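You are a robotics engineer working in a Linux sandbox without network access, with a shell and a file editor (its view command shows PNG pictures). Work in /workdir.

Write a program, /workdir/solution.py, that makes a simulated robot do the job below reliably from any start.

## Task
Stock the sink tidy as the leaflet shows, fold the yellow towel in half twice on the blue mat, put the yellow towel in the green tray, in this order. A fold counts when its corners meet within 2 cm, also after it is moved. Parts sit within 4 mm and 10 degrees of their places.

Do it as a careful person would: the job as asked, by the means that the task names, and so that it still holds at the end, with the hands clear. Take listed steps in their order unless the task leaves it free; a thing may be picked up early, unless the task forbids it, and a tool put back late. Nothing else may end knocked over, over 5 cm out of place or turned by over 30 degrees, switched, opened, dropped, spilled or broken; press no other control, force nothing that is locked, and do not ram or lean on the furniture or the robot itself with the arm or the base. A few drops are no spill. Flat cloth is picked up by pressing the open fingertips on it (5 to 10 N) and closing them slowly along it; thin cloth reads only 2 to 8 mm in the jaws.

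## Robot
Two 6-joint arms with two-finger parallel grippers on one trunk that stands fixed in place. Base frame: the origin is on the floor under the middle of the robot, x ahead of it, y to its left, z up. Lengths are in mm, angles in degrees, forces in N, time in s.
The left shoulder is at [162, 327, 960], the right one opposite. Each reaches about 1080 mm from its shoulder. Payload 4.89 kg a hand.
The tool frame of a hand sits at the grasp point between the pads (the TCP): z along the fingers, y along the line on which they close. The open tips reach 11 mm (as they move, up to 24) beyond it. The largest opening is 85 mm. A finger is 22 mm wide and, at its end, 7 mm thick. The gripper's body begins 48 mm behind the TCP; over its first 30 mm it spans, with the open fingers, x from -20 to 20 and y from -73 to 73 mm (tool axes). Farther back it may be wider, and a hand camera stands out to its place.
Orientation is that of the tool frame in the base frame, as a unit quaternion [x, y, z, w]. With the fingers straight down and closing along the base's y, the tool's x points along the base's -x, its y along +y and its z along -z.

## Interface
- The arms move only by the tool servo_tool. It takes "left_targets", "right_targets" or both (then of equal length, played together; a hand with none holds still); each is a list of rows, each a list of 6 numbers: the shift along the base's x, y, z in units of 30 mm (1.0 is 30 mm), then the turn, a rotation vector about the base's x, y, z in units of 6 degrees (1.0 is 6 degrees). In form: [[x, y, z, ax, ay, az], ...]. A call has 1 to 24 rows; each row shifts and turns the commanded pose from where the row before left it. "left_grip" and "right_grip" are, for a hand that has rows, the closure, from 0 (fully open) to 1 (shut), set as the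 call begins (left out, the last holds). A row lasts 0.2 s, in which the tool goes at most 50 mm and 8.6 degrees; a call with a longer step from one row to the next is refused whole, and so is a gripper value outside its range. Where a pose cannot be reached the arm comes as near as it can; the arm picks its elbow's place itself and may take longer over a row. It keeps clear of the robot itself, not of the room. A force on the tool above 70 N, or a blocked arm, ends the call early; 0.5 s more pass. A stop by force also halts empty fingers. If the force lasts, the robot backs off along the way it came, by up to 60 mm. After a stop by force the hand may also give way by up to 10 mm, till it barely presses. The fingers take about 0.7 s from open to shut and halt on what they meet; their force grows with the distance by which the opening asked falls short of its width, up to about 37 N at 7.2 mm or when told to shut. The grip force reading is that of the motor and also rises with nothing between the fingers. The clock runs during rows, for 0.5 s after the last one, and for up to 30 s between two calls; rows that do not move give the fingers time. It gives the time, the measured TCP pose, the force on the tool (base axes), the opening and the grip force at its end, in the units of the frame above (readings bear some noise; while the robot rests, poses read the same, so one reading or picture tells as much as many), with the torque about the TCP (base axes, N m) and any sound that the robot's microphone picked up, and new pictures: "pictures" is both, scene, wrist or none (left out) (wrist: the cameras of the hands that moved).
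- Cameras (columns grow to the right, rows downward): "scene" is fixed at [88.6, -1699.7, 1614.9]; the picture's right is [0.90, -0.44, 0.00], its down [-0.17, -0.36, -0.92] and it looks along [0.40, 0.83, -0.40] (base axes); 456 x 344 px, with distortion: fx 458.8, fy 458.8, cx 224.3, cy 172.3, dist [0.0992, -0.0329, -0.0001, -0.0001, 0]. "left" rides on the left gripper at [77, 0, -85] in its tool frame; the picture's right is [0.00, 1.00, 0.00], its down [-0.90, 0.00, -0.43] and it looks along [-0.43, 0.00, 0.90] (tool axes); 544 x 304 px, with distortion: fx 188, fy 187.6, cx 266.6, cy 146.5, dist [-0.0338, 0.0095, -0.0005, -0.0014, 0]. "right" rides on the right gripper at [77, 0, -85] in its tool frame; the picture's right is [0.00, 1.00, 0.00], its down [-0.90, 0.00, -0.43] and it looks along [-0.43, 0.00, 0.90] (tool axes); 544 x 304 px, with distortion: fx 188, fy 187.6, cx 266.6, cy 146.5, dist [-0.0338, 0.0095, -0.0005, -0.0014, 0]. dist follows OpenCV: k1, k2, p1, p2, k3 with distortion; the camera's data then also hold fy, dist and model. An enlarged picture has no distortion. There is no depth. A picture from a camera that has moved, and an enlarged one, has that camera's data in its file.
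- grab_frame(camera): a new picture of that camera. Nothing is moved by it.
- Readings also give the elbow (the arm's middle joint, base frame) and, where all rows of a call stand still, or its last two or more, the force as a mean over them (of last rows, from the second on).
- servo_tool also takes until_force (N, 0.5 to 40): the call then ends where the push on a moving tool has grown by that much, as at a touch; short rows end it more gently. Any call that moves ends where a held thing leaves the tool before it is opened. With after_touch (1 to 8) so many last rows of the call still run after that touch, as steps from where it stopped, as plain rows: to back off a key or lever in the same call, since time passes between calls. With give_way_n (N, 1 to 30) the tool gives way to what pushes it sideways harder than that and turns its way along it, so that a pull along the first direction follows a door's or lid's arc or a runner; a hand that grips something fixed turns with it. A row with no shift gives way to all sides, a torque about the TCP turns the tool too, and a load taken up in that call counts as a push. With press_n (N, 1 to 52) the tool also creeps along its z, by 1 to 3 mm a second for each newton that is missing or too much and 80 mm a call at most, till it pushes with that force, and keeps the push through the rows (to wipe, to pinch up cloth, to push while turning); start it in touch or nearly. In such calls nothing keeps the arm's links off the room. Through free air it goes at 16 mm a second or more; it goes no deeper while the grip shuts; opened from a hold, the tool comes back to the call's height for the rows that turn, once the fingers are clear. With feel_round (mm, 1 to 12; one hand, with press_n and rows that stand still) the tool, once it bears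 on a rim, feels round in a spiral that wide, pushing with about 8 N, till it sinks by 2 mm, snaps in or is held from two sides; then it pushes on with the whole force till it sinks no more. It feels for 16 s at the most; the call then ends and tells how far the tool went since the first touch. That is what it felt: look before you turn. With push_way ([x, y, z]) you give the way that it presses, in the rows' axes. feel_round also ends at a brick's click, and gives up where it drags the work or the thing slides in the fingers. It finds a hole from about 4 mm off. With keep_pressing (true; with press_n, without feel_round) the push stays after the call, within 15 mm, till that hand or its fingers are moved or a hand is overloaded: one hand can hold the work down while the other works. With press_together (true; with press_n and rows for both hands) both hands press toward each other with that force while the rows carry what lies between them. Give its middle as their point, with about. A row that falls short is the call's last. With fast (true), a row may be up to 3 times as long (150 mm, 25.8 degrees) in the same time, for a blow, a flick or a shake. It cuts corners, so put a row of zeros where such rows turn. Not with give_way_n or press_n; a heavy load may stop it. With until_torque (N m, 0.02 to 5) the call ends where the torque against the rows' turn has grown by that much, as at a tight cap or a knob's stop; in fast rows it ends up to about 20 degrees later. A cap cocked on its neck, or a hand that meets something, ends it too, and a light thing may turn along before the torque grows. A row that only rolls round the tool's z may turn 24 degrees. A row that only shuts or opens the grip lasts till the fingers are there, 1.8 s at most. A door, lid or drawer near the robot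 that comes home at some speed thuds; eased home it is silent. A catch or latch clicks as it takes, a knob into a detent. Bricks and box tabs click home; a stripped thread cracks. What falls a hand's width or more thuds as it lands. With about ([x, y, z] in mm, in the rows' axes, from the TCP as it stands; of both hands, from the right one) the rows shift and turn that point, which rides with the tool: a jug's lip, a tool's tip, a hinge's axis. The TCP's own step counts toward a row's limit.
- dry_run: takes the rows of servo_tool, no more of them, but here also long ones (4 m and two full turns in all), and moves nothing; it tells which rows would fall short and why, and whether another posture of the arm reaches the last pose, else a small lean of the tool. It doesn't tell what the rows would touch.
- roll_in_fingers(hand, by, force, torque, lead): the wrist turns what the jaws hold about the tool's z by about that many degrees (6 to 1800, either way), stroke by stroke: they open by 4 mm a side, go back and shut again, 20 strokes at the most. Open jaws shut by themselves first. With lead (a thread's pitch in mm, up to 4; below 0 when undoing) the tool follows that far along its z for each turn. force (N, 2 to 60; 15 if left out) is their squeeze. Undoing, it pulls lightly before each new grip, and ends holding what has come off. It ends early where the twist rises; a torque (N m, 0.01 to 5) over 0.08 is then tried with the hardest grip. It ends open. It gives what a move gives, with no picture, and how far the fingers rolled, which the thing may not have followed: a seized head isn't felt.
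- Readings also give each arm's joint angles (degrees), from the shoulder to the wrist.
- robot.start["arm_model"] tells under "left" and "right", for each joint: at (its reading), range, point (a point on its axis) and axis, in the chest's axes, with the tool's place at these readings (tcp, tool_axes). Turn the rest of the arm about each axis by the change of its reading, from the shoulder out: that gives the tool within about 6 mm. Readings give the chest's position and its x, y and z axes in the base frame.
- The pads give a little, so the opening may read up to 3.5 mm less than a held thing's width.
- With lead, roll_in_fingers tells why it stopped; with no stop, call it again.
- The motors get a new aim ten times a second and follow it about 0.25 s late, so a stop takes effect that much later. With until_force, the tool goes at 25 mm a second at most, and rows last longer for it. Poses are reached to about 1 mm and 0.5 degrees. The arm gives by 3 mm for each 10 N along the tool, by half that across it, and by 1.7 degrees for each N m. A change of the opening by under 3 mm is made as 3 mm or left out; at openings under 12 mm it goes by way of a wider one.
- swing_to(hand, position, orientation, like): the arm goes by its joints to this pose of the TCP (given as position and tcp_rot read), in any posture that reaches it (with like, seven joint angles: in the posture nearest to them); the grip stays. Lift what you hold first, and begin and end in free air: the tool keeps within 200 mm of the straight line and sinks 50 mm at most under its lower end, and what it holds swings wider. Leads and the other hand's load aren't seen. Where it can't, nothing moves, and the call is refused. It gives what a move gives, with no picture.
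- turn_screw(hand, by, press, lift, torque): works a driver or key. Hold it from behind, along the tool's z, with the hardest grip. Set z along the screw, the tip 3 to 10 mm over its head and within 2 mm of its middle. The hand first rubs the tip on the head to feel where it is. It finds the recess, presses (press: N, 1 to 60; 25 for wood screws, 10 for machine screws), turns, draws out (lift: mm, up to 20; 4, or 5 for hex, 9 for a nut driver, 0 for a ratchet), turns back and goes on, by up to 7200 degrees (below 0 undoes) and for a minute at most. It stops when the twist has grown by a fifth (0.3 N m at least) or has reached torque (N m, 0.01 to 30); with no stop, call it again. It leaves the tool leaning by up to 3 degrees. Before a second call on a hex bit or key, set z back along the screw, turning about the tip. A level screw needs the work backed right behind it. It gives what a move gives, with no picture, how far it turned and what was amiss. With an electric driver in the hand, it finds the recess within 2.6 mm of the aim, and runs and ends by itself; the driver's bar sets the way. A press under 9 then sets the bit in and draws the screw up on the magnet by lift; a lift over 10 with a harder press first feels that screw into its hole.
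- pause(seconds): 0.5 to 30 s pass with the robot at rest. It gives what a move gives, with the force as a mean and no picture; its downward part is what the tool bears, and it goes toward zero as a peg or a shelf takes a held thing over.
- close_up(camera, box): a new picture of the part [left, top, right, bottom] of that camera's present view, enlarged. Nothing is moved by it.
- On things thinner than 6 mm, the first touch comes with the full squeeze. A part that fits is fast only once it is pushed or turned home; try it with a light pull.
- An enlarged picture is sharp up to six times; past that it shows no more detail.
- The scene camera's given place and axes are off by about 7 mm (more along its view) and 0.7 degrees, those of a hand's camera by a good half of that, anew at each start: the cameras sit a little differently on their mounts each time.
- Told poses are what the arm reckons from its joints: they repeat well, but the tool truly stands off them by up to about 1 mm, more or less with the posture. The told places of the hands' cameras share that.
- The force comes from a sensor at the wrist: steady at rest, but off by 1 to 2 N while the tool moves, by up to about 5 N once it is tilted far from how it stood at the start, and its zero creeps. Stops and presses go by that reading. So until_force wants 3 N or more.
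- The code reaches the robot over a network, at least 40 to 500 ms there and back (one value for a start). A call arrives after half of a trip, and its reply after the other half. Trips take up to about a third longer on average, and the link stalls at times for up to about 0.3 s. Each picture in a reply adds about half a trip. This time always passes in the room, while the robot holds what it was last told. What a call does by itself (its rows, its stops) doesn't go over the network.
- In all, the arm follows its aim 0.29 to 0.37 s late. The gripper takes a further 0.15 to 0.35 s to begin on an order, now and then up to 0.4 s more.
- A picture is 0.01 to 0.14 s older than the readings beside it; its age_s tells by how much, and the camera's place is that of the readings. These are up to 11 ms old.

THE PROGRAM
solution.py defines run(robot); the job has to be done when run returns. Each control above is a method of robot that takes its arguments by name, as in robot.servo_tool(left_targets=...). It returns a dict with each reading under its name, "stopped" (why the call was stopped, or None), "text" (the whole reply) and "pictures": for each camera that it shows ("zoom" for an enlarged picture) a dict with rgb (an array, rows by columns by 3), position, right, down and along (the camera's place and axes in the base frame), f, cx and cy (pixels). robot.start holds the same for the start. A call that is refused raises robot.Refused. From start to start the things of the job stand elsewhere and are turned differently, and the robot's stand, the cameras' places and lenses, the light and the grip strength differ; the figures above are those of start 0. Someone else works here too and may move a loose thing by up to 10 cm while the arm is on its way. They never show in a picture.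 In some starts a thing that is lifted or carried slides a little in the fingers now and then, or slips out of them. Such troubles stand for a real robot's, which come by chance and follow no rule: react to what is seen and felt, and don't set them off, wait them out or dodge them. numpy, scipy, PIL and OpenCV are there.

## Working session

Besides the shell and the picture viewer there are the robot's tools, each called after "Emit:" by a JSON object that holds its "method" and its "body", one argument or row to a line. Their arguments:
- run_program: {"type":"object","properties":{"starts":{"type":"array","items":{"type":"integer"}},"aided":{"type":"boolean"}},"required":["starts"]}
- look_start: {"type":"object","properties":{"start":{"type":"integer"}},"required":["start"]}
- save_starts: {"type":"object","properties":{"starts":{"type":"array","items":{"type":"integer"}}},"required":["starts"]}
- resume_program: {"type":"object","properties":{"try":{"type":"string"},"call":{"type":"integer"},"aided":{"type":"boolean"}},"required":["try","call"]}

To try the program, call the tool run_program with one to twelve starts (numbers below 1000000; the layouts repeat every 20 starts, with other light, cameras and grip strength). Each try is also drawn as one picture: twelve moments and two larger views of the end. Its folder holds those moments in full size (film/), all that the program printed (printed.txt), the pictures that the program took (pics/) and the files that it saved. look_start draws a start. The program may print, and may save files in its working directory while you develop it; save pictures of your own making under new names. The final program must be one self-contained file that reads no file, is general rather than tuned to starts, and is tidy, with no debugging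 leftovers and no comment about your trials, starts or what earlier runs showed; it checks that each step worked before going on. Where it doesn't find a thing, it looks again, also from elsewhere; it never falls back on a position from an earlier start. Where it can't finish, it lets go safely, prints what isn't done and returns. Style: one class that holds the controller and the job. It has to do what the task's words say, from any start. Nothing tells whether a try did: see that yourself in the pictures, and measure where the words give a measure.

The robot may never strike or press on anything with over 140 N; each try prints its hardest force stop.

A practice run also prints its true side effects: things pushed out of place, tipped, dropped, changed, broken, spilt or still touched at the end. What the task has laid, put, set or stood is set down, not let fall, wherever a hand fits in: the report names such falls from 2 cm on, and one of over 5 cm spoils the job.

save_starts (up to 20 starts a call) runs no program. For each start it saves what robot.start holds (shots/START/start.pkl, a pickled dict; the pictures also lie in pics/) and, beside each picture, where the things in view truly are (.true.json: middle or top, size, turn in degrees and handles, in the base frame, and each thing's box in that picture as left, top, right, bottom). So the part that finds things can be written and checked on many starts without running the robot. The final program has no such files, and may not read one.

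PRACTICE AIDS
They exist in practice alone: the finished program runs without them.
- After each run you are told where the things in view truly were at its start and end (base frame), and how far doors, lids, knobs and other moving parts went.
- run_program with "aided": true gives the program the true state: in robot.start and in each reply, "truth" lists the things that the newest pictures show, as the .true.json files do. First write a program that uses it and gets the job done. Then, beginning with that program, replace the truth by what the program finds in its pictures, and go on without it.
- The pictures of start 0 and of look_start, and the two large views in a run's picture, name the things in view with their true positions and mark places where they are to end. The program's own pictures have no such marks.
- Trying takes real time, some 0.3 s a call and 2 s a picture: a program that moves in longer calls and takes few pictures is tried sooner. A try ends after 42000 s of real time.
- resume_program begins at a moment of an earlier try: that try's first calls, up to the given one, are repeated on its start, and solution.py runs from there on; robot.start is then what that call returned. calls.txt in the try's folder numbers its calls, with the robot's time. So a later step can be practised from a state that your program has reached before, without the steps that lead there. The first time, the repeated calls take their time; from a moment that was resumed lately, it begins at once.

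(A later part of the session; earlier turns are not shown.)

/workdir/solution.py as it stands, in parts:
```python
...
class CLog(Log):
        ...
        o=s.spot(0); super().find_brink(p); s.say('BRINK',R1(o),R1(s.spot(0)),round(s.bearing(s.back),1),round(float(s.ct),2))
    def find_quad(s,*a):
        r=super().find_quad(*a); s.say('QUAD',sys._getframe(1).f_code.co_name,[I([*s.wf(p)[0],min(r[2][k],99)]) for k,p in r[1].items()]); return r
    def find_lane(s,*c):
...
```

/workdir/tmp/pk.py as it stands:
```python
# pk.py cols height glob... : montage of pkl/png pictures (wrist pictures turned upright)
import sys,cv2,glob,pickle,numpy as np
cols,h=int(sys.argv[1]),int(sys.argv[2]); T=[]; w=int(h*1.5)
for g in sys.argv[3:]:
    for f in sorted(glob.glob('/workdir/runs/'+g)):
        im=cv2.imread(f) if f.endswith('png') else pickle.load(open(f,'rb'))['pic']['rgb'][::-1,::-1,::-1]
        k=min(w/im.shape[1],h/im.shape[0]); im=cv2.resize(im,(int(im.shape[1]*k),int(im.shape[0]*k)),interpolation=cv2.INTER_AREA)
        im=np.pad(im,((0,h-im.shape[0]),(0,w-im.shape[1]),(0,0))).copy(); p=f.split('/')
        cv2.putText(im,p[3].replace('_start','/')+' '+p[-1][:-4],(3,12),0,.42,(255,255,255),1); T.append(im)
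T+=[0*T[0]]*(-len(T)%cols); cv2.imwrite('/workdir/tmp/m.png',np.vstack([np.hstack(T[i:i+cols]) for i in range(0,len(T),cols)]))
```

Emit:
{"method": "run_program", "body": {
  "starts": [460,471,472,475,482,484,485,486,487,488,489,499],
  "aided": true
}}

```text
start 460: the program ran to its end; ended at 344 s after 193 calls; force stops 0; side effects: none; picture: runs/076_start460/film.png
truly, at the start (base frame, mm): white sink tidy middle [868.0, 110.0, 762.0], turned -85.0 degrees; small dish soap bottle middle [986.0, 213.0, 808.0], turned -85.0 degrees; wooden palm brush middle [908.0, 206.0, 775.0], turned 95.0 degrees; black sink stopper middle [835.0, 200.0, 760.0], turned 95.0 degrees; blue scouring block middle [773.0, 194.0, 765.0], turned -85.0 degrees; pink soap bar middle [718.0, 189.0, 764.0], turned -85.0 degrees; yellow towel middle [837.0, -178.0, 760.0], its own corners [[784.0, -105.0, 743.0], [948.0, -95.0, 742.0], [913.0, -183.0, 767.0], [741.0, -262.0, 741.0]], 25% lying open; linen tray top [834.0, -457.0, 744.0], turned -68.0 degrees; green tray middle [834.0, -457.0, 754.0], turned -68.0 degrees; small brown tray middle [862.0, 160.0, 746.0], turned -85.0 degrees
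truly, at the end (base frame, mm): white sink tidy middle [868.0, 110.0, 762.0], turned -85.0 degrees; small dish soap bottle middle [978.0, 120.0, 815.0], turned -85.0 degrees; wooden palm brush middle [914.0, 115.0, 782.0], turned 96.0 degrees; black sink stopper middle [855.0, 109.0, 767.0], turned 100.0 degrees; blue scouring block middle [803.0, 105.0, 772.0], turned -85.0 degrees; pink soap bar middle [753.0, 100.0, 771.0], turned -85.0 degrees; yellow towel middle [844.0, -465.0, 748.0], its own corners [[778.0, -562.0, 753.0], [778.0, -567.0, 745.0], [777.0, -565.0, 747.0], [783.0, -567.0, 754.0]], 27% lying open; blue mat top [860.0, -165.0, 740.0], turned -90.0 degrees; linen tray top [834.0, -457.0, 744.0], turned -68.0 degrees
truly, parts that move: brown pizza box lid flap turns from 90 (shut) to 0 (open) degrees: 0 at the start, 0 to 0 on the way, 0 at the end; brown pizza box left lid wing turns from 90 (shut) to 0 (open) degrees: 0 at the start, 0 to 0 on the way, 0 at the end; brown pizza box lid turns from 90 (shut) to 0 (open) degrees: 0 at the start, 0 to 0 on the way, 0 at the end; brown pizza box right lid wing turns from 90 (shut) to 0 (open) degrees: 0 at the start, 0 to 0 on the way, 0 at the end
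Not done: putting the towel into the green tray (CLog.find_quad() got an unexpected keyword argument 'in_tray').

start 471: the program ran to its end; ended at 347 s after 201 calls; force stops 0; side effects: none; picture: runs/076_start471/film.png
truly, at the start (base frame, mm): white sink tidy middle [829.0, 105.0, 762.0], turned -84.0 degrees; small dish soap bottle middle [946.0, 209.0, 808.0], turned -84.0 degrees; wooden palm brush middle [869.0, 201.0, 775.0], turned 96.0 degrees; black sink stopper middle [795.0, 194.0, 760.0], turned 96.0 degrees; blue scouring block middle [733.0, 188.0, 765.0], turned -84.0 degrees; pink soap bar middle [678.0, 182.0, 764.0], turned -84.0 degrees; yellow towel middle [837.0, -178.0, 760.0], its own corners [[784.0, -105.0, 743.0], [948.0, -95.0, 742.0], [913.0, -183.0, 767.0], [741.0, -262.0, 741.0]], 25% lying open; linen tray top [792.0, -416.0, 744.0], turned -105.0 degrees; small brown tray middle [823.0, 154.0, 746.0], turned -84.0 degrees; green tray middle [792.0, -416.0, 754.0], turned -105.0 degrees
truly, at the end (base frame, mm): white sink tidy middle [829.0, 105.0, 762.0], turned -84.0 degrees; small dish soap bottle middle [938.0, 115.0, 815.0], turned -85.0 degrees; wooden palm brush middle [875.0, 110.0, 782.0], turned 96.0 degrees; black sink stopper middle [817.0, 104.0, 767.0], turned 96.0 degrees; blue scouring block middle [766.0, 99.0, 772.0], turned -84.0 degrees; pink soap bar middle [714.0, 94.0, 771.0], turned -85.0 degrees; yellow towel middle [800.0, -433.0, 747.0], its own corners [[689.0, -464.0, 754.0], [683.0, -469.0, 745.0], [682.0, -467.0, 746.0], [686.0, -472.0, 756.0]], 27% lying open; blue mat top [860.0, -165.0, 740.0], turned -90.0 degrees; linen tray top [792.0, -416.0, 744.0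], turned -105.0 degrees
truly, parts that move: brown pizza box left lid wing turns from 90 (shut) to 0 (open) degrees: 0 at the start, 0 to 0 on the way, 0 at the end; brown pizza box lid flap turns from 90 (shut) to 0 (open) degrees: 0 at the start, 0 to 0 on the way, 0 at the end; brown pizza box lid turns from 90 (shut) to 0 (open) degrees: 0 at the start, 0 to 0 on the way, 0 at the end; brown pizza box right lid wing turns from 90 (shut) to 0 (open) degrees: 0 at the start, 0 to 0 on the way, 0 at the end
Not done: putting the towel into the green tray (CLog.find_quad() got an unexpected keyword argument 'in_tray').

start 472: the program ran to its end; ended at 442 s after 199 calls; force stops 0; side effects: none; picture: runs/076_start472/film.png
truly, at the start (base frame, mm): white sink tidy middle [805.0, 155.0, 762.0], turned -85.0 degrees; small dish soap bottle middle [923.0, 258.0, 808.0], turned -85.0 degrees; wooden palm brush middle [846.0, 251.0, 775.0], turned 95.0 degrees; black sink stopper middle [772.0, 245.0, 760.0], turned 95.0 degrees; blue scouring block middle [710.0, 239.0, 765.0], turned -85.0 degrees; pink soap bar middle [655.0, 235.0, 764.0], turned -85.0 degrees; yellow towel middle [837.0, -128.0, 760.0], its own corners [[784.0, -55.0, 743.0], [948.0, -45.0, 742.0], [913.0, -133.0, 767.0], [741.0, -212.0, 741.0]], 25% lying open; linen tray top [903.0, -399.0, 744.0], turned -106.0 degrees; green tray middle [903.0, -399.0, 754.0], turned -106.0 degrees
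truly, at the end (base frame, mm): white sink tidy middle [805.0, 155.0, 762.0], turned -85.0 degrees; small dish soap bottle middle [914.0, 165.0, 815.0], turned -86.0 degrees; wooden palm brush middle [850.0, 160.0, 782.0], turned 95.0 degrees; black sink stopper middle [792.0, 155.0, 767.0], turned 95.0 degrees; blue scouring block middle [740.0, 151.0, 772.0], turned -85.0 degrees; pink soap bar middle [689.0, 146.0, 771.0], turned -85.0 degrees; yellow towel middle [907.0, -404.0, 748.0], its own corners [[792.0, -438.0, 755.0], [793.0, -436.0, 745.0], [791.0, -435.0, 747.0], [793.0, -443.0, 755.0]], 27% lying open; blue mat top [860.0, -115.0, 740.0], turned -90.0 degrees; linen tray top [903.0, -399.0, 744.0], turned -106.0 degrees
truly, parts that move: brown pizza box left lid wing turns from 90 (shut) to 0 (open) degrees: 0 at the start, 0 to 0 on the way, 0 at the end; brown pizza box lid flap turns from 90 (shut) to 0 (open) degrees: 0 at the start, 0 to 0 on the way, 0 at the end; brown pizza box lid turns from 90 (shut) to 0 (open) degrees: 0 at the start, 0 to 0 on the way, 0 at the end; brown pizza box left back ear turns from 90 (shut) to 0 (open) degrees: 0 at the start, 0 to 0 on the way, 0 at the end; brown pizza box back wall turns from 90 (shut) to 0 (open) degrees: -0 at the start, -0 to -0 on the way, -0 at the end; brown pizza box left side turns from 90 (shut) to 0 (open) degrees: 0 at the start, 0 to 0 on the way, 0 at the end
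Not done: putting the towel into the green tray (CLog.find_quad() got an unexpected keyword argument 'in_tray').

start 475: the program ran to its end; ended at 393 s after 210 calls; force stops 0; side effects: none; picture: runs/076_start475/film.png
truly, at the start (base frame, mm): white sink tidy middle [804.0, 208.0, 762.0], turned -97.0 degrees; small dish soap bottle middle [941.0, 284.0, 808.0], turned -97.0 degrees; wooden palm brush middle [864.0, 294.0, 775.0], turned 83.0 degrees; black sink stopper middle [790.0, 303.0, 760.0], turned 83.0 degrees; blue scouring block middle [729.0, 310.0, 765.0], turned -97.0 degrees; pink soap bar middle [674.0, 317.0, 764.0], turned -97.0 degrees; yellow towel middle [837.0, -77.0, 760.0], its own corners [[784.0, -5.0, 743.0], [948.0, 5.0, 742.0], [917.0, -87.0, 762.0], [742.0, -161.0, 741.0]], 25% lying open; linen tray top [882.0, -304.0, 744.0], turned -114.0 degrees; green tray middle [882.0, -304.0, 754.0], turned -114.0 degrees; small brown tray middle [809.0, 258.0, 746.0], turned -97.0 degrees
truly, at the end (base frame, mm): white sink tidy middle [805.0, 208.0, 762.0], turned -97.0 degrees; small dish soap bottle middle [913.0, 195.0, 815.0], turned -98.0 degrees; wooden palm brush middle [850.0, 203.0, 782.0], turned 83.0 degrees; black sink stopper middle [793.0, 210.0, 767.0], turned 86.0 degrees; blue scouring block middle [740.0, 216.0, 772.0], turned -97.0 degrees; pink soap bar middle [690.0, 221.0, 771.0], turned -97.0 degrees; yellow towel middle [883.0, -323.0, 748.0], its own corners [[773.0, -355.0, 753.0], [766.0, -350.0, 745.0], [764.0, -350.0, 747.0], [765.0, -356.0, 756.0]], 27% lying open; blue mat top [860.0, -65.0, 740.0], turned -90.0 degrees; linen tray top [884.0, -312.0, 744.0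], turned -112.0 degrees
truly, parts that move: brown pizza box left lid wing turns from 90 (shut) to 0 (open) degrees: 0 at the start, 0 to 0 on the way, 0 at the end; brown pizza box lid flap turns from 90 (shut) to 0 (open) degrees: 0 at the start, 0 to 0 on the way, 0 at the end; brown pizza box lid turns from 90 (shut) to 0 (open) degrees: 0 at the start, 0 to 0 on the way, 0 at the end; brown pizza box right lid wing turns from 90 (shut) to 0 (open) degrees: 0 at the start, 0 to 0 on the way, 0 at the end
Trying again: the stopper is no longer where it was.
Not done: putting the towel into the green tray (CLog.find_quad() got an unexpected keyword argument 'in_tray').

start 482: the program ran to its end; ended at 368 s after 185 calls; force stops 0; side effects: none; picture: runs/076_start482/film.png
truly, at the start (base frame, mm): white sink tidy middle [844.0, 131.0, 762.0], turned -101.0 degrees; small dish soap bottle middle [986.0, 198.0, 808.0], turned -101.0 degrees; wooden palm brush middle [910.0, 212.0, 775.0], turned 79.0 degrees; black sink stopper middle [837.0, 226.0, 760.0], turned 79.0 degrees; blue scouring block middle [776.0, 238.0, 765.0], turned -101.0 degrees; pink soap bar middle [722.0, 248.0, 764.0], turned -101.0 degrees; yellow towel middle [837.0, -177.0, 760.0], its own corners [[784.0, -105.0, 743.0], [948.0, -94.0, 742.0], [913.0, -183.0, 767.0], [742.0, -261.0, 741.0]], 25% lying open; blue mat top [860.0, -165.0, 740.0], turned -90.0 degrees; linen tray top [798.0, -419.0, 744.0], turned -96.0 degrees; green tray middle [798.0, -419.0, 754.0], turned -96.0 degrees
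truly, at the end (base frame, mm): white sink tidy middle [844.0, 131.0, 762.0], turned -101.0 degrees; small dish soap bottle middle [952.0, 110.0, 815.0], turned -101.0 degrees; wooden palm brush middle [889.0, 122.0, 782.0], turned 79.0 degrees; black sink stopper middle [832.0, 133.0, 767.0], turned 79.0 degrees; blue scouring block middle [781.0, 143.0, 772.0], turned -101.0 degrees; pink soap bar middle [731.0, 153.0, 771.0], turned -101.0 degrees; yellow towel middle [690.0, -113.0, 742.0], its own corners [[573.0, 11.0, 721.0], [622.0, -278.0, 745.0], [622.0, -276.0, 748.0], [575.0, 9.0, 730.0]], 50% lying open; blue mat top [860.0, -165.0, 740.0], turned -90.0 degrees; linen tray top [798.0, -419.0, 744.0], turned -96.0 degrees
Not done: folding the towel, putting the towel into the green tray (the towel's open corner was not gripped).

start 484: the program ran to its end; ended at 383 s after 204 calls; force stops 0; side effects: none; picture: runs/076_start484/film.png
truly, at the start (base frame, mm): white sink tidy middle [815.0, 54.0, 762.0], turned -89.0 degrees; small dish soap bottle middle [940.0, 148.0, 808.0], turned -89.0 degrees; wooden palm brush middle [862.0, 147.0, 775.0], turned 91.0 degrees; black sink stopper middle [788.0, 146.0, 760.0], turned 91.0 degrees; blue scouring block middle [726.0, 145.0, 765.0], turned -89.0 degrees; pink soap bar middle [671.0, 144.0, 764.0], turned -89.0 degrees; yellow towel middle [837.0, -227.0, 760.0], its own corners [[784.0, -155.0, 743.0], [948.0, -144.0, 742.0], [913.0, -233.0, 767.0], [742.0, -311.0, 741.0]], 25% lying open; linen tray top [854.0, -522.0, 744.0], turned -90.0 degrees; small brown tray middle [813.0, 104.0, 746.0], turned -89.0 degrees
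truly, at the end (base frame, mm): white sink tidy middle [815.0, 54.0, 762.0], turned -89.0 degrees; small dish soap bottle middle [924.0, 55.0, 815.0], turned -89.0 degrees; wooden palm brush middle [861.0, 54.0, 782.0], turned 91.0 degrees; black sink stopper middle [803.0, 54.0, 767.0], turned 91.0 degrees; blue scouring block middle [750.0, 53.0, 772.0], turned -89.0 degrees; pink soap bar middle [699.0, 53.0, 771.0], turned -89.0 degrees; yellow towel middle [855.0, -524.0, 748.0], its own corners [[756.0, -591.0, 755.0], [756.0, -591.0, 745.0], [754.0, -590.0, 746.0], [759.0, -596.0, 757.0]], 27% lying open; blue mat top [860.0, -215.0, 740.0], turned -90.0 degrees; linen tray top [854.0, -522.0, 744.0], turned -90.0 degrees
truly, parts that move: brown pizza box left lid wing turns from 90 (shut) to 0 (open) degrees: 0 at the start, 0 to 0 on the way, 0 at the end; brown pizza box lid flap turns from 90 (shut) to 0 (open) degrees: 0 at the start, 0 to 0 on the way, 0 at the end; brown pizza box lid turns from 90 (shut) to 0 (open) degrees: 0 at the start, 0 to 0 on the way, 0 at the end; brown pizza box right lid wing turns from 90 (shut) to 0 (open) degrees: 0 at the start, 0 to 0 on the way, 0 at the end
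Not done: putting the towel into the green tray (CLog.find_quad() got an unexpected keyword argument 'in_tray').

start 485: the program ran to its end; ended at 355 s after 192 calls; force stops 0; side effects: none; picture: runs/076_start485/film.png
truly, at the start (base frame, mm): white sink tidy middle [838.0, 19.0, 762.0], turned -87.0 degrees; small dish soap bottle middle [960.0, 118.0, 808.0], turned -87.0 degrees; wooden palm brush middle [882.0, 114.0, 775.0], turned 93.0 degrees; black sink stopper middle [809.0, 110.0, 760.0], turned 93.0 degrees; blue scouring block middle [747.0, 107.0, 765.0], turned -87.0 degrees; pink soap bar middle [692.0, 104.0, 764.0], turned -87.0 degrees; yellow towel middle [837.0, -278.0, 760.0], its own corners [[784.0, -205.0, 743.0], [948.0, -195.0, 742.0], [913.0, -283.0, 767.0], [741.0, -362.0, 741.0]], 25% lying open; linen tray top [819.0, -537.0, 744.0], turned -114.0 degrees; green tray middle [819.0, -537.0, 754.0], turned -114.0 degrees; small brown tray middle [835.0, 69.0, 746.0], turned -87.0 degrees
truly, at the end (base frame, mm): white sink tidy middle [838.0, 19.0, 762.0], turned -87.0 degrees; small dish soap bottle middle [948.0, 24.0, 815.0], turned -87.0 degrees; wooden palm brush middle [885.0, 22.0, 782.0], turned 93.0 degrees; black sink stopper middle [827.0, 19.0, 767.0], turned 93.0 degrees; blue scouring block middle [773.0, 16.0, 772.0], turned -87.0 degrees; pink soap bar middle [722.0, 14.0, 771.0], turned -88.0 degrees; yellow towel middle [821.0, -548.0, 748.0], its own corners [[703.0, -567.0, 754.0], [702.0, -562.0, 745.0], [701.0, -562.0, 747.0], [703.0, -570.0, 754.0]], 27% lying open; blue mat top [860.0, -265.0, 740.0], turned -90.0 degrees; linen tray top [819.0, -537.0, 744.0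], turned -114.0 degrees
truly, parts that move: brown pizza box lid flap turns from 90 (shut) to 0 (open) degrees: 0 at the start, 0 to 0 on the way, 0 at the end; brown pizza box left lid wing turns from 90 (shut) to 0 (open) degrees: 0 at the start, 0 to 0 on the way, 0 at the end; brown pizza box lid turns from 90 (shut) to 0 (open) degrees: 0 at the start, 0 to 0 on the way, 0 at the end; brown pizza box right lid wing turns from 90 (shut) to 0 (open) degrees: 0 at the start, 0 to 0 on the way, 0 at the end
Not done: putting the towel into the green tray (CLog.find_quad() got an unexpected keyword argument 'in_tray').

start 486: the program ran to its end; ended at 371 s after 203 calls; force stops 0; side effects: none; picture: runs/076_start486/film.png
truly, at the start (base frame, mm): white sink tidy middle [424.0, 12.0, 762.0], turned 9.0 degrees; small dish soap bottle middle [313.0, 123.0, 808.0], turned 9.0 degrees; wooden palm brush middle [325.0, 46.0, 775.0], turned -171.0 degrees; black sink stopper middle [337.0, -27.0, 760.0], turned -171.0 degrees; blue scouring block middle [347.0, -88.0, 765.0], turned 9.0 degrees; pink soap bar middle [355.0, -142.0, 764.0], turned 9.0 degrees; yellow towel middle [728.0, -13.0, 760.0], its own corners [[655.0, -66.0, 743.0], [645.0, 98.0, 742.0], [733.0, 63.0, 767.0], [812.0, -109.0, 741.0]], 25% lying open; blue mat top [715.0, 10.0, 740.0], turned 0.0 degrees; linen tray top [966.0, -46.0, 744.0], turned -3.0 degrees; sink tidy leaflet middle [457.0, 329.0, 873.0], turned -5.0 degrees; small brown tray middle [375.0, 3.0, 746.0], turned 9.0 degrees; pizza box leaflet middle [920.0, 368.0, 873.0], turned 0.0 degrees
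truly, at the end (base frame, mm): white sink tidy middle [424.0, 12.0, 762.0], turned 9.0 degrees; small dish soap bottle middle [407.0, 121.0, 815.0], turned 9.0 degrees; wooden palm brush middle [417.0, 59.0, 782.0], turned -171.0 degrees; black sink stopper middle [426.0, 0.0, 767.0], turned -171.0 degrees; blue scouring block middle [433.0, -52.0, 772.0], turned 9.0 degrees; pink soap bar middle [442.0, -103.0, 771.0], turned 9.0 degrees; yellow towel middle [977.0, -48.0, 748.0], its own corners [[1022.0, -157.0, 754.0], [1030.0, -157.0, 745.0], [1031.0, -159.0, 747.0], [1027.0, -156.0, 755.0]], 26% lying open; blue mat top [715.0, 10.0, 740.0], turned 0.0 degrees; linen tray top [966.0, -46.0, 744.0], turned -3.0 degrees; sink tidy leaflet middle [457.0, 329.0, 873.0], turned -5.0 degrees
Not done: putting the towel into the green tray (CLog.find_quad() got an unexpected keyword argument 'in_tray').

start 487: the program ran to its end; ended at 356 s after 187 calls; force stops 0; side effects: none; picture: runs/076_start487/film.png
truly, at the start (base frame, mm): white sink tidy middle [795.0, 109.0, 762.0], turned -93.0 degrees; small dish soap bottle middle [927.0, 195.0, 808.0], turned -93.0 degrees; wooden palm brush middle [849.0, 199.0, 775.0], turned 87.0 degrees; black sink stopper middle [775.0, 203.0, 760.0], turned 87.0 degrees; blue scouring block middle [713.0, 206.0, 765.0], turned -93.0 degrees; pink soap bar middle [658.0, 209.0, 764.0], turned -93.0 degrees; yellow towel middle [837.0, -177.0, 760.0], its own corners [[784.0, -105.0, 743.0], [948.0, -94.0, 742.0], [913.0, -183.0, 767.0], [742.0, -261.0, 741.0]], 25% lying open; linen tray top [922.0, -434.0, 744.0], turned -69.0 degrees; small brown tray middle [797.0, 159.0, 746.0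], turned -93.0 degrees; green tray middle [922.0, -434.0, 754.0], turned -69.0 degrees
truly, at the end (base frame, mm): white sink tidy middle [795.0, 109.0, 762.0], turned -93.0 degrees; small dish soap bottle middle [904.0, 103.0, 815.0], turned -86.0 degrees; wooden palm brush middle [842.0, 116.0, 796.0], turned 88.0 degrees; black sink stopper middle [775.0, 203.0, 760.0], turned 87.0 degrees; blue scouring block middle [713.0, 206.0, 765.0], turned -93.0 degrees; pink soap bar middle [658.0, 209.0, 764.0], turned -93.0 degrees; yellow towel middle [930.0, -443.0, 747.0], its own corners [[862.0, -537.0, 753.0], [867.0, -546.0, 745.0], [864.0, -545.0, 748.0], [868.0, -544.0, 755.0]], 27% lying open; blue mat top [860.0, -165.0, 740.0], turned -90.0 degrees; linen tray top [922.0, -434.0, 744.0], turned -69.0 degrees
Trying again: the brush slipped out of the fingers.
Trying again: the brush is no longer where it was.
Trying again: the brush is no longer where it was.
Trying again: the brush is no longer where it was.
Trying again: the brush is no longer where it was.
Trying again: the brush is no longer where it was.
FAIL RuntimeError('the brush is not in the tidy')
Not done: putting the towel into the green tray (CLog.find_quad() got an unexpected keyword argument 'in_tray').

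start 488: the program ran to its end; ended at 366 s after 197 calls; force stops 0; side effects: none; picture: runs/076_start488/film.png
truly, at the start (base frame, mm): white sink tidy middle [788.0, 99.0, 762.0], turned -90.0 degrees; small dish soap bottle middle [915.0, 190.0, 808.0], turned -90.0 degrees; wooden palm brush middle [837.0, 191.0, 775.0], turned 90.0 degrees; black sink stopper middle [763.0, 191.0, 760.0], turned 90.0 degrees; blue scouring block middle [701.0, 191.0, 765.0], turned -90.0 degrees; pink soap bar middle [646.0, 192.0, 764.0], turned -90.0 degrees; yellow towel middle [837.0, -177.0, 760.0], its own corners [[784.0, -105.0, 743.0], [948.0, -94.0, 742.0], [913.0, -183.0, 767.0], [742.0, -261.0, 741.0]], 25% lying open; linen tray top [801.0, -553.0, 744.0], turned -67.0 degrees; small brown tray middle [787.0, 149.0, 746.0], turned -90.0 degrees; green tray middle [801.0, -553.0, 754.0], turned -67.0 degrees
truly, at the end (base frame, mm): white sink tidy middle [788.0, 99.0, 762.0], turned -90.0 degrees; small dish soap bottle middle [897.0, 98.0, 815.0], turned -90.0 degrees; wooden palm brush middle [834.0, 98.0, 782.0], turned 90.0 degrees; black sink stopper middle [776.0, 100.0, 767.0], turned 90.0 degrees; blue scouring block middle [722.0, 99.0, 772.0], turned -90.0 degrees; pink soap bar middle [672.0, 99.0, 771.0], turned -90.0 degrees; yellow towel middle [809.0, -563.0, 748.0], its own corners [[746.0, -662.0, 754.0], [746.0, -667.0, 745.0], [746.0, -666.0, 747.0], [753.0, -667.0, 756.0]], 27% lying open; blue mat top [860.0, -165.0, 740.0], turned -90.0 degrees; linen tray top [801.0, -553.0, 744.0], turned -67.0 degrees
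truly, parts that move: brown pizza box left lid wing turns from 90 (shut) to 0 (open) degrees: 0 at the start, 0 to 0 on the way, 0 at the end; brown pizza box lid flap turns from 90 (shut) to 0 (open) degrees: 0 at the start, 0 to 0 on the way, 0 at the end; brown pizza box lid turns from 90 (shut) to 0 (open) degrees: 0 at the start, 0 to 0 on the way, 0 at the end; brown pizza box right lid wing turns from 90 (shut) to 0 (open) degrees: 0 at the start, 0 to 0 on the way, 0 at the end
Not done: putting the towel into the green tray (CLog.find_quad() got an unexpected keyword argument 'in_tray').

start 489: the program ran to its end; ended at 393 s after 201 calls; force stops 0; side effects: none; picture: runs/076_start489/film.png
truly, at the start (base frame, mm): white sink tidy middle [825.0, 176.0, 762.0], turned -85.0 degrees; small dish soap bottle middle [942.0, 280.0, 808.0], turned -85.0 degrees; wooden palm brush middle [865.0, 272.0, 775.0], turned 95.0 degrees; black sink stopper middle [791.0, 265.0, 760.0], turned 95.0 degrees; blue scouring block middle [729.0, 259.0, 765.0], turned -85.0 degrees; pink soap bar middle [674.0, 254.0, 764.0], turned -85.0 degrees; yellow towel middle [837.0, -128.0, 760.0], its own corners [[784.0, -55.0, 743.0], [948.0, -45.0, 742.0], [913.0, -133.0, 767.0], [741.0, -212.0, 741.0]], 25% lying open; linen tray top [814.0, -485.0, 744.0], turned -88.0 degrees; small brown tray middle [819.0, 226.0, 746.0], turned -85.0 degrees; green tray middle [814.0, -485.0, 754.0], turned -88.0 degrees
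truly, at the end (base frame, mm): white sink tidy middle [825.0, 176.0, 762.0], turned -85.0 degrees; small dish soap bottle middle [934.0, 185.0, 815.0], turned -84.0 degrees; wooden palm brush middle [870.0, 180.0, 782.0], turned 96.0 degrees; black sink stopper middle [813.0, 174.0, 767.0], turned 95.0 degrees; blue scouring block middle [761.0, 169.0, 772.0], turned -85.0 degrees; pink soap bar middle [709.0, 164.0, 771.0], turned -85.0 degrees; yellow towel middle [820.0, -494.0, 749.0], its own corners [[723.0, -562.0, 752.0], [720.0, -557.0, 745.0], [719.0, -556.0, 746.0], [731.0, -576.0, 754.0]], 26% lying open; blue mat top [860.0, -115.0, 740.0], turned -90.0 degrees; linen tray top [814.0, -485.0, 744.0], turned -88.0 degrees
truly, parts that move: brown pizza box lid flap turns from 90 (shut) to 0 (open) degrees: 0 at the start, 0 to 0 on the way, 0 at the end; brown pizza box left lid wing turns from 90 (shut) to 0 (open) degrees: 0 at the start, 0 to 0 on the way, 0 at the end; brown pizza box lid turns from 90 (shut) to 0 (open) degrees: 0 at the start, 0 to 0 on the way, 0 at the end; brown pizza box right lid wing turns from 90 (shut) to 0 (open) degrees: 0 at the start, 0 to 0 on the way, 0 at the end
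Not done: putting the towel into the green tray (CLog.find_quad() got an unexpected keyword argument 'in_tray').

start 499: the program ran to its end; ended at 372 s after 194 calls; force stops 0; side effects: none; picture: runs/076_start499/film.png
truly, at the start (base frame, mm): white sink tidy middle [811.0, 200.0, 762.0], turned -92.0 degrees; small dish soap bottle middle [941.0, 287.0, 808.0], turned -92.0 degrees; wooden palm brush middle [863.0, 290.0, 775.0], turned 88.0 degrees; black sink stopper middle [789.0, 293.0, 760.0], turned 88.0 degrees; blue scouring block middle [727.0, 295.0, 765.0], turned -92.0 degrees; pink soap bar middle [672.0, 297.0, 764.0], turned -92.0 degrees; yellow towel middle [837.0, -78.0, 760.0], its own corners [[784.0, -5.0, 743.0], [948.0, 5.0, 742.0], [913.0, -83.0, 767.0], [741.0, -162.0, 741.0]], 25% lying open; linen tray top [846.0, -406.0, 744.0], turned -83.0 degrees; small brown tray middle [811.0, 250.0, 746.0], turned -92.0 degrees; green tray middle [846.0, -406.0, 754.0], turned -83.0 degrees
truly, at the end (base frame, mm): white sink tidy middle [811.0, 200.0, 762.0], turned -92.0 degrees; small dish soap bottle middle [921.0, 196.0, 815.0], turned -92.0 degrees; wooden palm brush middle [857.0, 198.0, 782.0], turned 88.0 degrees; black sink stopper middle [798.0, 200.0, 767.0], turned 88.0 degrees; blue scouring block middle [745.0, 202.0, 772.0], turned -92.0 degrees; pink soap bar middle [695.0, 204.0, 771.0], turned -92.0 degrees; yellow towel middle [851.0, -418.0, 748.0], its own corners [[764.0, -494.0, 754.0], [761.0, -501.0, 745.0], [760.0, -500.0, 747.0], [769.0, -500.0, 757.0]], 26% lying open; blue mat top [860.0, -65.0, 740.0], turned -90.0 degrees; linen tray top [846.0, -406.0, 744.0],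 turned -83.0 degrees
truly, parts that move: brown pizza box left lid wing turns from 90 (shut) to 0 (open) degrees: 0 at the start, 0 to 0 on the way, 0 at the end; brown pizza box lid flap turns from 90 (shut) to 0 (open) degrees: 0 at the start, 0 to 0 on the way, 0 at the end; brown pizza box lid turns from 90 (shut) to 0 (open) degrees: 0 at the start, 0 to 0 on the way, 0 at the end; brown pizza box right lid wing turns from 90 (shut) to 0 (open) degrees: 0 at the start, 0 to 0 on the way, 0 at the end
Not done: putting the towel into the green tray (CLog.find_quad() got an unexpected keyword argument 'in_tray').
```

```bash
cd /workdir && sed -i 's/def find_quad(s,\*a):/def find_quad(s,*a,**k):/; s/r=super().find_quad(\*a);/r=super().find_quad(*a,**k);/' dev6.py && python3 tmp/f2.py 076 2>&1 | cut -c1-220; grep -n "SHOT\|QUAD jut\|SHEET" runs/076_start482/log.txt | cut -c1-240; ls runs/076_start482 | tail -22
```

```text
/workdir/tmp/f2.py:25: RuntimeWarning: Mean of empty slice
  R=np.array(R); print('mean   ',' '.join(f'{x:5.1f}' for x in np.nanmean(R,0))); print('sd     ',' '.join(f'{x:5.1f}' for x in np.nanstd(R,0)))
numpy/lib/_nanfunctions_impl.py:2015: RuntimeWarning: Degrees of freedom <= 0 for slice.
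  var = nanvar(a, axis=axis, dtype=dtype, out=out, ddof=ddof,
076 460     1    -2     1    -1   -16   -13   -22   -19     3    -5     3    -8     8     5   -11   nan   nan   nan   nan
076 471    -2    -7    -2    -4    -3    -5   -27   -25     2    -7     7    -6    18     7    -8   nan   nan   nan   nan
076 472    -3    -9    -2    -4    -7    -3   -27   -26     2    -4     4   -16     9     6   -18   nan   nan   nan   nan
076 475    -8    -7    -5    -4    17     0   -23   -22     3    -4     8   -13     7    -2   -16   nan   nan   nan   nan
076 484    -6    -4     4    -2    -0    -2   -26   -25     1    -3     2   -11    11     4   -16   nan   nan   nan   nan
076 485     0    -3    17    -0    -7   -10   -26   -10    -2    -1     8   -12    20     8    -6   nan   nan   nan   nan
076 486    -6    -4    -4    -4    -1    -7   -22   -18     2   -12     1    -3    11     0    -4   nan   nan   nan   nan
076 487    -5    -1    -2    -1    -6    -8   -20   -19     4    -5    -1    -3    10     2    -6   nan   nan   nan   nan
076 488    -0    -2     1    -1   -12   -10   -21   -20     2    -2     4    -8     9     7   -12   nan   nan   nan   nan
076 489     1    -5    -1    -2    -5    -3   -28   -20     2    -9     4   -13     7    13   -23   nan   nan   nan   nan
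076 499    -2    -2    -1    -2    -9    -8   -21   -22     1    -3     7    -6    11    10    -8   nan   nan   nan   nan
          farA  farB   c2a   c2b   j0a   j3a    d0    d3  drgA  drgB   c0a   c0b     z   c3a   c3b   trA   trB   sp3   sp2
mean     -2.8  -4.1   0.5  -2.2  -4.3  -6.3 -23.9 -20.5   1.9  -4.9   4.1  -8.8  11.0   5.3 -11.5   nan   nan   nan   nan
sd        3.0   2.3   5.7   1.4   8.0   3.9   2.8   4.2   1.5   3.1   2.8   4.1   4.0   4.0   5.7   nan   nan   nan   nan
131:SHEET spread_out [[163, -15, 2], [327, -3, 1], [292, -92, 26], [121, -171, 0]] 0.25 d12,d03 99 162 spread 265 t 152.4 call 85
165:SHEET find_quad [[99, 144, 11], [88, -144, 2], [252, -164, 0], [248, 124, 13]] 0.55 d12,d03 165 150 spread 345 t 208.9 call 112
199:SHEET find_quad [[-44, 146, -5], [9, -142, 5], [10, -143, 7], [-41, 139, -2]] 0.51 d12,d03 2 8 spread 294 t 265.4 call 140
200:QUAD jut_out [[160, 189, 4], [215, -106, 1], [-42, 151, 7], [10, -143, 2]]
208:SHOT miss [[-35, 143, 32], [7, -141, 4], [8, -141, 6], [-31, 135, 35]] [('l', 0, [12, 6, -19]), ('l', 3, [9, -2, -14])] 12.4 [-20, 127, 25] t 282.9 call 148
214:SHEET find_quad [[-43, 148, -6], [7, -141, 4], [8, -141, 7], [-40, 144, -3]] 0.51 d12,d03 3 6 spread 294 t 295.5 call 153
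215:QUAD jut_out [[160, 190, 5], [214, -106, 1], [-41, 153, 8], [8, -141, 2]]
223:SHOT miss [[-35, 145, 32], [6, -139, 4], [5, -138, 6], [-30, 139, 37]] [('l', 0, [12, 6, -20]), ('l', 3, [8, -2, -18])] 12.7 [-20, 128, 24] t 314.2 call 161
229:SHEET find_quad [[-43, 149, -5], [6, -140, 4], [6, -139, 7], [-39, 147, -2]] 0.51 d12,d03 3 5 spread 293 t 327.6 call 166
230:QUAD jut_out [[161, 190, 6], [213, -105, 1], [-41, 156, 9], [7, -139, 2]]
239:SHEET find_quad [[-49, 148, -15], [5, -140, 4], [4, -139, 7], [-45, 146, -10]] 0.48 d12,d03 3 7 spread 293 t 339.9 call 173
240:QUAD jut_out [[150, 189, 3], [205, -96, 4], [-49, 155, 13], [5, -139, 1]]
248:SHOT miss [[-48, 145, 35], [2, -140, 4], [2, -138, 7], [-40, 143, 36]] [('l', 0, [15, 5, -24]), ('l', 3, [7, 2, -22])] 12.7 [-29, 126, 24] t 357.5 call 181
030_taut.png
031_lay_forward_hang.png
032_find_quadr.pkl
033_take_edgel.pkl
034_take_edger.pkl
035_sight_tailr.pkl
036_sight_taill.pkl
037_find_quadr.pkl
038_miss.png
039_find_quadr.pkl
040_miss.png
041_find_quadr.pkl
042_find_quadr.pkl
043_miss.png
044_layoff.png
calls.txt
film
film.png
log.txt
pics
printed.txt
solution.py
```

```bash
cd /workdir && grep -n "brush\|TOOK\|!" runs/076_start487/log.txt | cut -c1-220 | head -50; ls runs/076_start487 | head -40 | tr '\n' ' '
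```

```text
21:   part brush [1.0, -1.3, -0.0] merit 1.53
31:TOOK bottle (0, 6) 42.1 23.8
37:   ! 39.3 stopped in row 8 (left hand): the force on the tool changed by as much []
46:   part brush [-0.4, -0.6, 0.2] merit 1.43
50:TOOK brush (0, 0) 49.3 39.0
51:   ! 55.3 stopped in row 13 (left hand): the held thing left the tool; the comma []
59:   part brush [17.6, -17.0, -1.3] merit 1.37
63:   lying brush [18.7, -17.9, -53.2] [860, 97, 125] merit 1.42 tilt 15 [759.0, 834.0]
66:   part brush [-6.5, -9.1, -1.3] merit 0.62
73:   part brush [17.5, -17.8, -1.2] merit 1.33
77:   lying brush [16.1, -9.6, -70.0] [858, 106, 108] merit 1.35 tilt 15 [759.0, 834.0]
80:   part brush [-4.2, -10.6, -1.2] merit 0.58
87:   part brush [9.7, -17.6, -1.2] merit 1.37
91:   lying brush [19.0, -18.1, -53.6] [860, 97, 124] merit 1.42 tilt 15 [759.0, 834.0]
94:   part brush [-6.4, -9.2, -1.2] merit 0.55
101:   part brush [12.8, -17.8, -1.4] merit 1.33
105:   lying brush [16.1, -8.9, -71.1] [858, 106, 107] merit 1.33 tilt 15 [759.0, 834.0]
108:   part brush [30.9, -2.8, -1.4] merit 0.57
115:   part brush [17.6, -17.2, -1.4] merit 1.35
119:   lying brush [17.5, -11.4, -75.5] [859, 104, 103] merit 1.34 tilt 15 [759.0, 834.0]
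122:   part brush [47.8, -14.6, -1.4] merit 0.64
124:FAIL RuntimeError('the brush is not in the tidy') Traceback (most recent call last):
130:RuntimeError: the brush is not in the tidy
168:   ! 174.9 stopped in row 12 (left hand): the force on the tool changed by as muc []
001_calibratel.pkl 002_surveyl.pkl 003_calibrater.pkl 004_surveyr.pkl 005_surveyl.pkl 006_surveyr.pkl 007_calibratel.pkl 008_overviewl.pkl 009_takel.pkl 010_putl.pkl 011_seatedl.pkl 012_takel.pkl 013_calibratel.pkl 014_overviewl.pkl 015_takel.pkl 016_calibratel.pkl 017_overviewl.pkl 018_takel.pkl 019_calibratel.pkl 020_overviewl.pkl 021_takel.pkl 022_calibratel.pkl 023_overviewl.pkl 024_takel.pkl 025_calibratel.pkl 026_overviewl.pkl 027_takel.pkl 028_calibratel.pkl 029_find_brinkl.pkl 030_spread_outl.pkl 031_spread_outl.pkl 032_straddlel.pkl 033_take_firstr.pkl 034_taut.png 035_lay_forward_hang.png 036_find_quadr.pkl 037_take_edgel.pkl 038_take_edger.pkl 039_sight_tailr.pkl 040_sight_taill.pkl 
```

```bash
cd /workdir && python3 tmp/pk.py 3 420 '076_start482/0*_miss.png' '075_start471/*_scoop.png' '076_start471/*_scoop.png' 2>&1 | tail -3; cp tmp/m.png tmp/m1.png; python3 tmp/pk.py 2 520 '076_start487/014_*' '076_start487/015_*' | tail -1; grep -n "SHOT" runs/076_start4*/log.txt | sed -E 's/runs.076_start//' | cut -c1-230
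```

```text
460/log.txt:209:SHOT scoop [[-44, 139, 38], [8, -142, 4], [9, -143, 11], [-41, 136, 37]] [('l', 0, [16, 1, -22]), ('l', 3, [13, -1, -19])] 2.9 [-25, 124, 25] t 258.4 call 150
460/log.txt:251:SHOT scoop [[-25, -127, 46], [-25, -120, 42], [-26, -122, 43], [-23, -131, 44]] [('r', 0, [-23, 2, -25]), ('r', 1, [-16, -1, -22]), ('r', 2, [-18, -1, -24]), ('r', 3, [-27, 1, -23])] 4.4 [-9, -102, 29] t 326.7 call
471/log.txt:209:SHOT scoop [[-39, 138, 40], [9, -142, 4], [8, -146, 7], [-41, 136, 40]] [('l', 0, [3, 1, -27]), ('l', 3, [5, 0, -25])] 2.8 [-32, 118, 24] t 253.4 call 150
471/log.txt:262:SHOT scoop [[-30, -124, 41], [-33, -124, 40], [-34, -125, 42], [-32, -132, 43]] [('r', 0, [-12, 2, -17]), ('r', 1, [-11, -1, -19]), ('r', 2, [-12, 0, -21]), ('r', 3, [-19, 1, -22])] 4.5 [-23, -108, 29] t 329.1 call
472/log.txt:220:SHOT scoop [[-42, 141, 40], [6, -141, 2], [4, -145, 4], [-38, 140, 40]] [('l', 0, [7, 1, -27]), ('l', 3, [3, 0, -26])] 2.8 [-31, 121, 24] t 340.1 call 156
472/log.txt:262:SHOT scoop [[-29, -131, 44], [-30, -116, 39], [-32, -119, 42], [-27, -134, 42]] [('r', 0, [-12, 1, -24]), ('r', 1, [3, -1, -19]), ('r', 2, [0, 0, -23]), ('r', 3, [-15, 1, -22])] 3.9 [-14, -115, 28] t 418.5 call 190
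475/log.txt:228:SHOT scoop [[-12, 143, 39], [8, -142, 1], [5, -147, 3], [-28, 139, 39]] [('l', 0, [-17, 1, -23]), ('l', 3, [-1, 0, -22])] 2.4 [-25, 121, 25] t 293.8 call 160
475/log.txt:280:SHOT scoop [[-20, -140, 39], [-25, -127, 36], [-30, -130, 41], [-26, -144, 43]] [('r', 0, [25, -2, -15]), ('r', 1, [12, 1, -14]), ('r', 2, [13, 1, -22]), ('r', 3, [28, -1, -23])] 4.0 [-17, -113, 28] t 373.1 call 20
482/log.txt:208:SHOT miss [[-35, 143, 32], [7, -141, 4], [8, -141, 6], [-31, 135, 35]] [('l', 0, [12, 6, -19]), ('l', 3, [9, -2, -14])] 12.4 [-20, 127, 25] t 282.9 call 148
482/log.txt:223:SHOT miss [[-35, 145, 32], [6, -139, 4], [5, -138, 6], [-30, 139, 37]] [('l', 0, [12, 6, -20]), ('l', 3, [8, -2, -18])] 12.7 [-20, 128, 24] t 314.2 call 161
482/log.txt:248:SHOT miss [[-48, 145, 35], [2, -140, 4], [2, -138, 7], [-40, 143, 36]] [('l', 0, [15, 5, -24]), ('l', 3, [7, 2, -22])] 12.7 [-29, 126, 24] t 357.5 call 181
484/log.txt:219:SHOT scoop [[-34, 144, 40], [7, -141, 2], [7, -142, 14], [-36, 143, 40]] [('l', 0, [0, 0, -26]), ('l', 3, [2, 0, -25])] 2.4 [-30, 124, 24] t 288.5 call 157
484/log.txt:268:SHOT scoop [[-28, -137, 46], [-26, -125, 39], [-30, -126, 43], [-26, -142, 43]] [('r', 0, [-15, 2, -26]), ('r', 1, [-4, -1, -18]), ('r', 2, [-4, -1, -24]), ('r', 3, [-21, 0, -23])] 4.0 [-12, -119, 29] t 363.3 call 
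485/log.txt:209:SHOT scoop [[-37, 141, 40], [4, -142, 4], [9, -142, 17], [-37, 127, 31]] [('l', 0, [7, 1, -26]), ('l', 3, [9, -1, -10])] 4.0 [-26, 122, 25] t 268.4 call 149
485/log.txt:251:SHOT scoop [[-24, -135, 45], [-26, -121, 41], [-28, -125, 43], [-23, -135, 43]] [('r', 0, [-22, 1, -25]), ('r', 1, [-8, -1, -21]), ('r', 2, [-11, -1, -24]), ('r', 3, [-22, 0, -23])] 4.3 [-12, -109, 29] t 335.6 call
486/log.txt:213:SHOT scoop [[-29, 142, 38], [3, -143, 4], [0, -148, 7], [-34, 137, 36]] [('r', 0, [-1, 0, -22]), ('r', 3, [-6, 1, -18])] 2.9 [-25, 125, 24] t 275.6 call 153
486/log.txt:265:SHOT scoop [[-33, -140, 46], [-32, -138, 39], [-34, -143, 43], [-32, -143, 44]] [('r', 0, [-26, 3, -25]), ('r', 1, [-25, -2, -19]), ('r', 2, [-29, -1, -24]), ('r', 3, [-30, 1, -23])] 4.3 [-21, -110, 29] t 351.8 cal
487/log.txt:231:SHOT scoop [[-34, 144, 37], [15, -139, 3], [13, -140, 9], [-36, 141, 37]] [('l', 0, [6, 1, -20]), ('l', 3, [9, -1, -19])] 2.9 [-25, 129, 25] t 270.0 call 144
487/log.txt:273:SHOT scoop [[-28, -117, 44], [-26, -116, 39], [-30, -115, 43], [-27, -122, 42]] [('r', 0, [-23, 2, -23]), ('r', 1, [-22, -1, -18]), ('r', 2, [-20, 0, -24]), ('r', 3, [-28, 0, -21])] 4.0 [-12, -93, 29] t 338.0 call 
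488/log.txt:213:SHOT scoop [[-41, 139, 37], [8, -142, 4], [9, -144, 12], [-39, 138, 37]] [('l', 0, [12, 1, -21]), ('l', 3, [10, 0, -20])] 2.7 [-26, 125, 24] t 273.8 call 152
488/log.txt:257:SHOT scoop [[-26, -127, 46], [-26, -120, 42], [-28, -121, 44], [-23, -132, 43]] [('r', 0, [-25, 1, -26]), ('r', 1, [-18, -2, -23]), ('r', 2, [-19, -1, -26]), ('r', 3, [-30, 0, -22])] 4.3 [-9, -100, 29] t 347.1 call
489/log.txt:213:SHOT scoop [[-31, 142, 41], [5, -141, 4], [2, -142, 7], [-28, 135, 37]] [('l', 0, [4, 1, -28]), ('l', 3, [3, 0, -20])] 3.1 [-22, 120, 25] t 287.6 call 152
489/log.txt:264:SHOT scoop [[-36, -133, 45], [-37, -121, 41], [-39, -122, 43], [-28, -148, 41]] [('r', 0, [-15, 1, -24]), ('r', 1, [-3, -2, -22]), ('r', 2, [-4, -1, -24]), ('r', 3, [-31, 2, -17])] 4.5 [-19, -116, 29] t 372.3 call 
499/log.txt:211:SHOT scoop [[-39, 135, 36], [10, -146, 4], [9, -148, 6], [-38, 135, 38]] [('l', 0, [9, 1, -21]), ('l', 3, [8, 0, -22])] 2.8 [-27, 120, 24] t 281.5 call 151
499/log.txt:253:SHOT scoop [[-22, -129, 44], [-26, -124, 42], [-27, -125, 45], [-22, -133, 43]] [('r', 0, [-26, 2, -22]), ('r', 1, [-21, -2, -23]), ('r', 2, [-22, 0, -26]), ('r', 3, [-30, 1, -21])] 4.5 [-9, -101, 29] t 352.5 call 
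```

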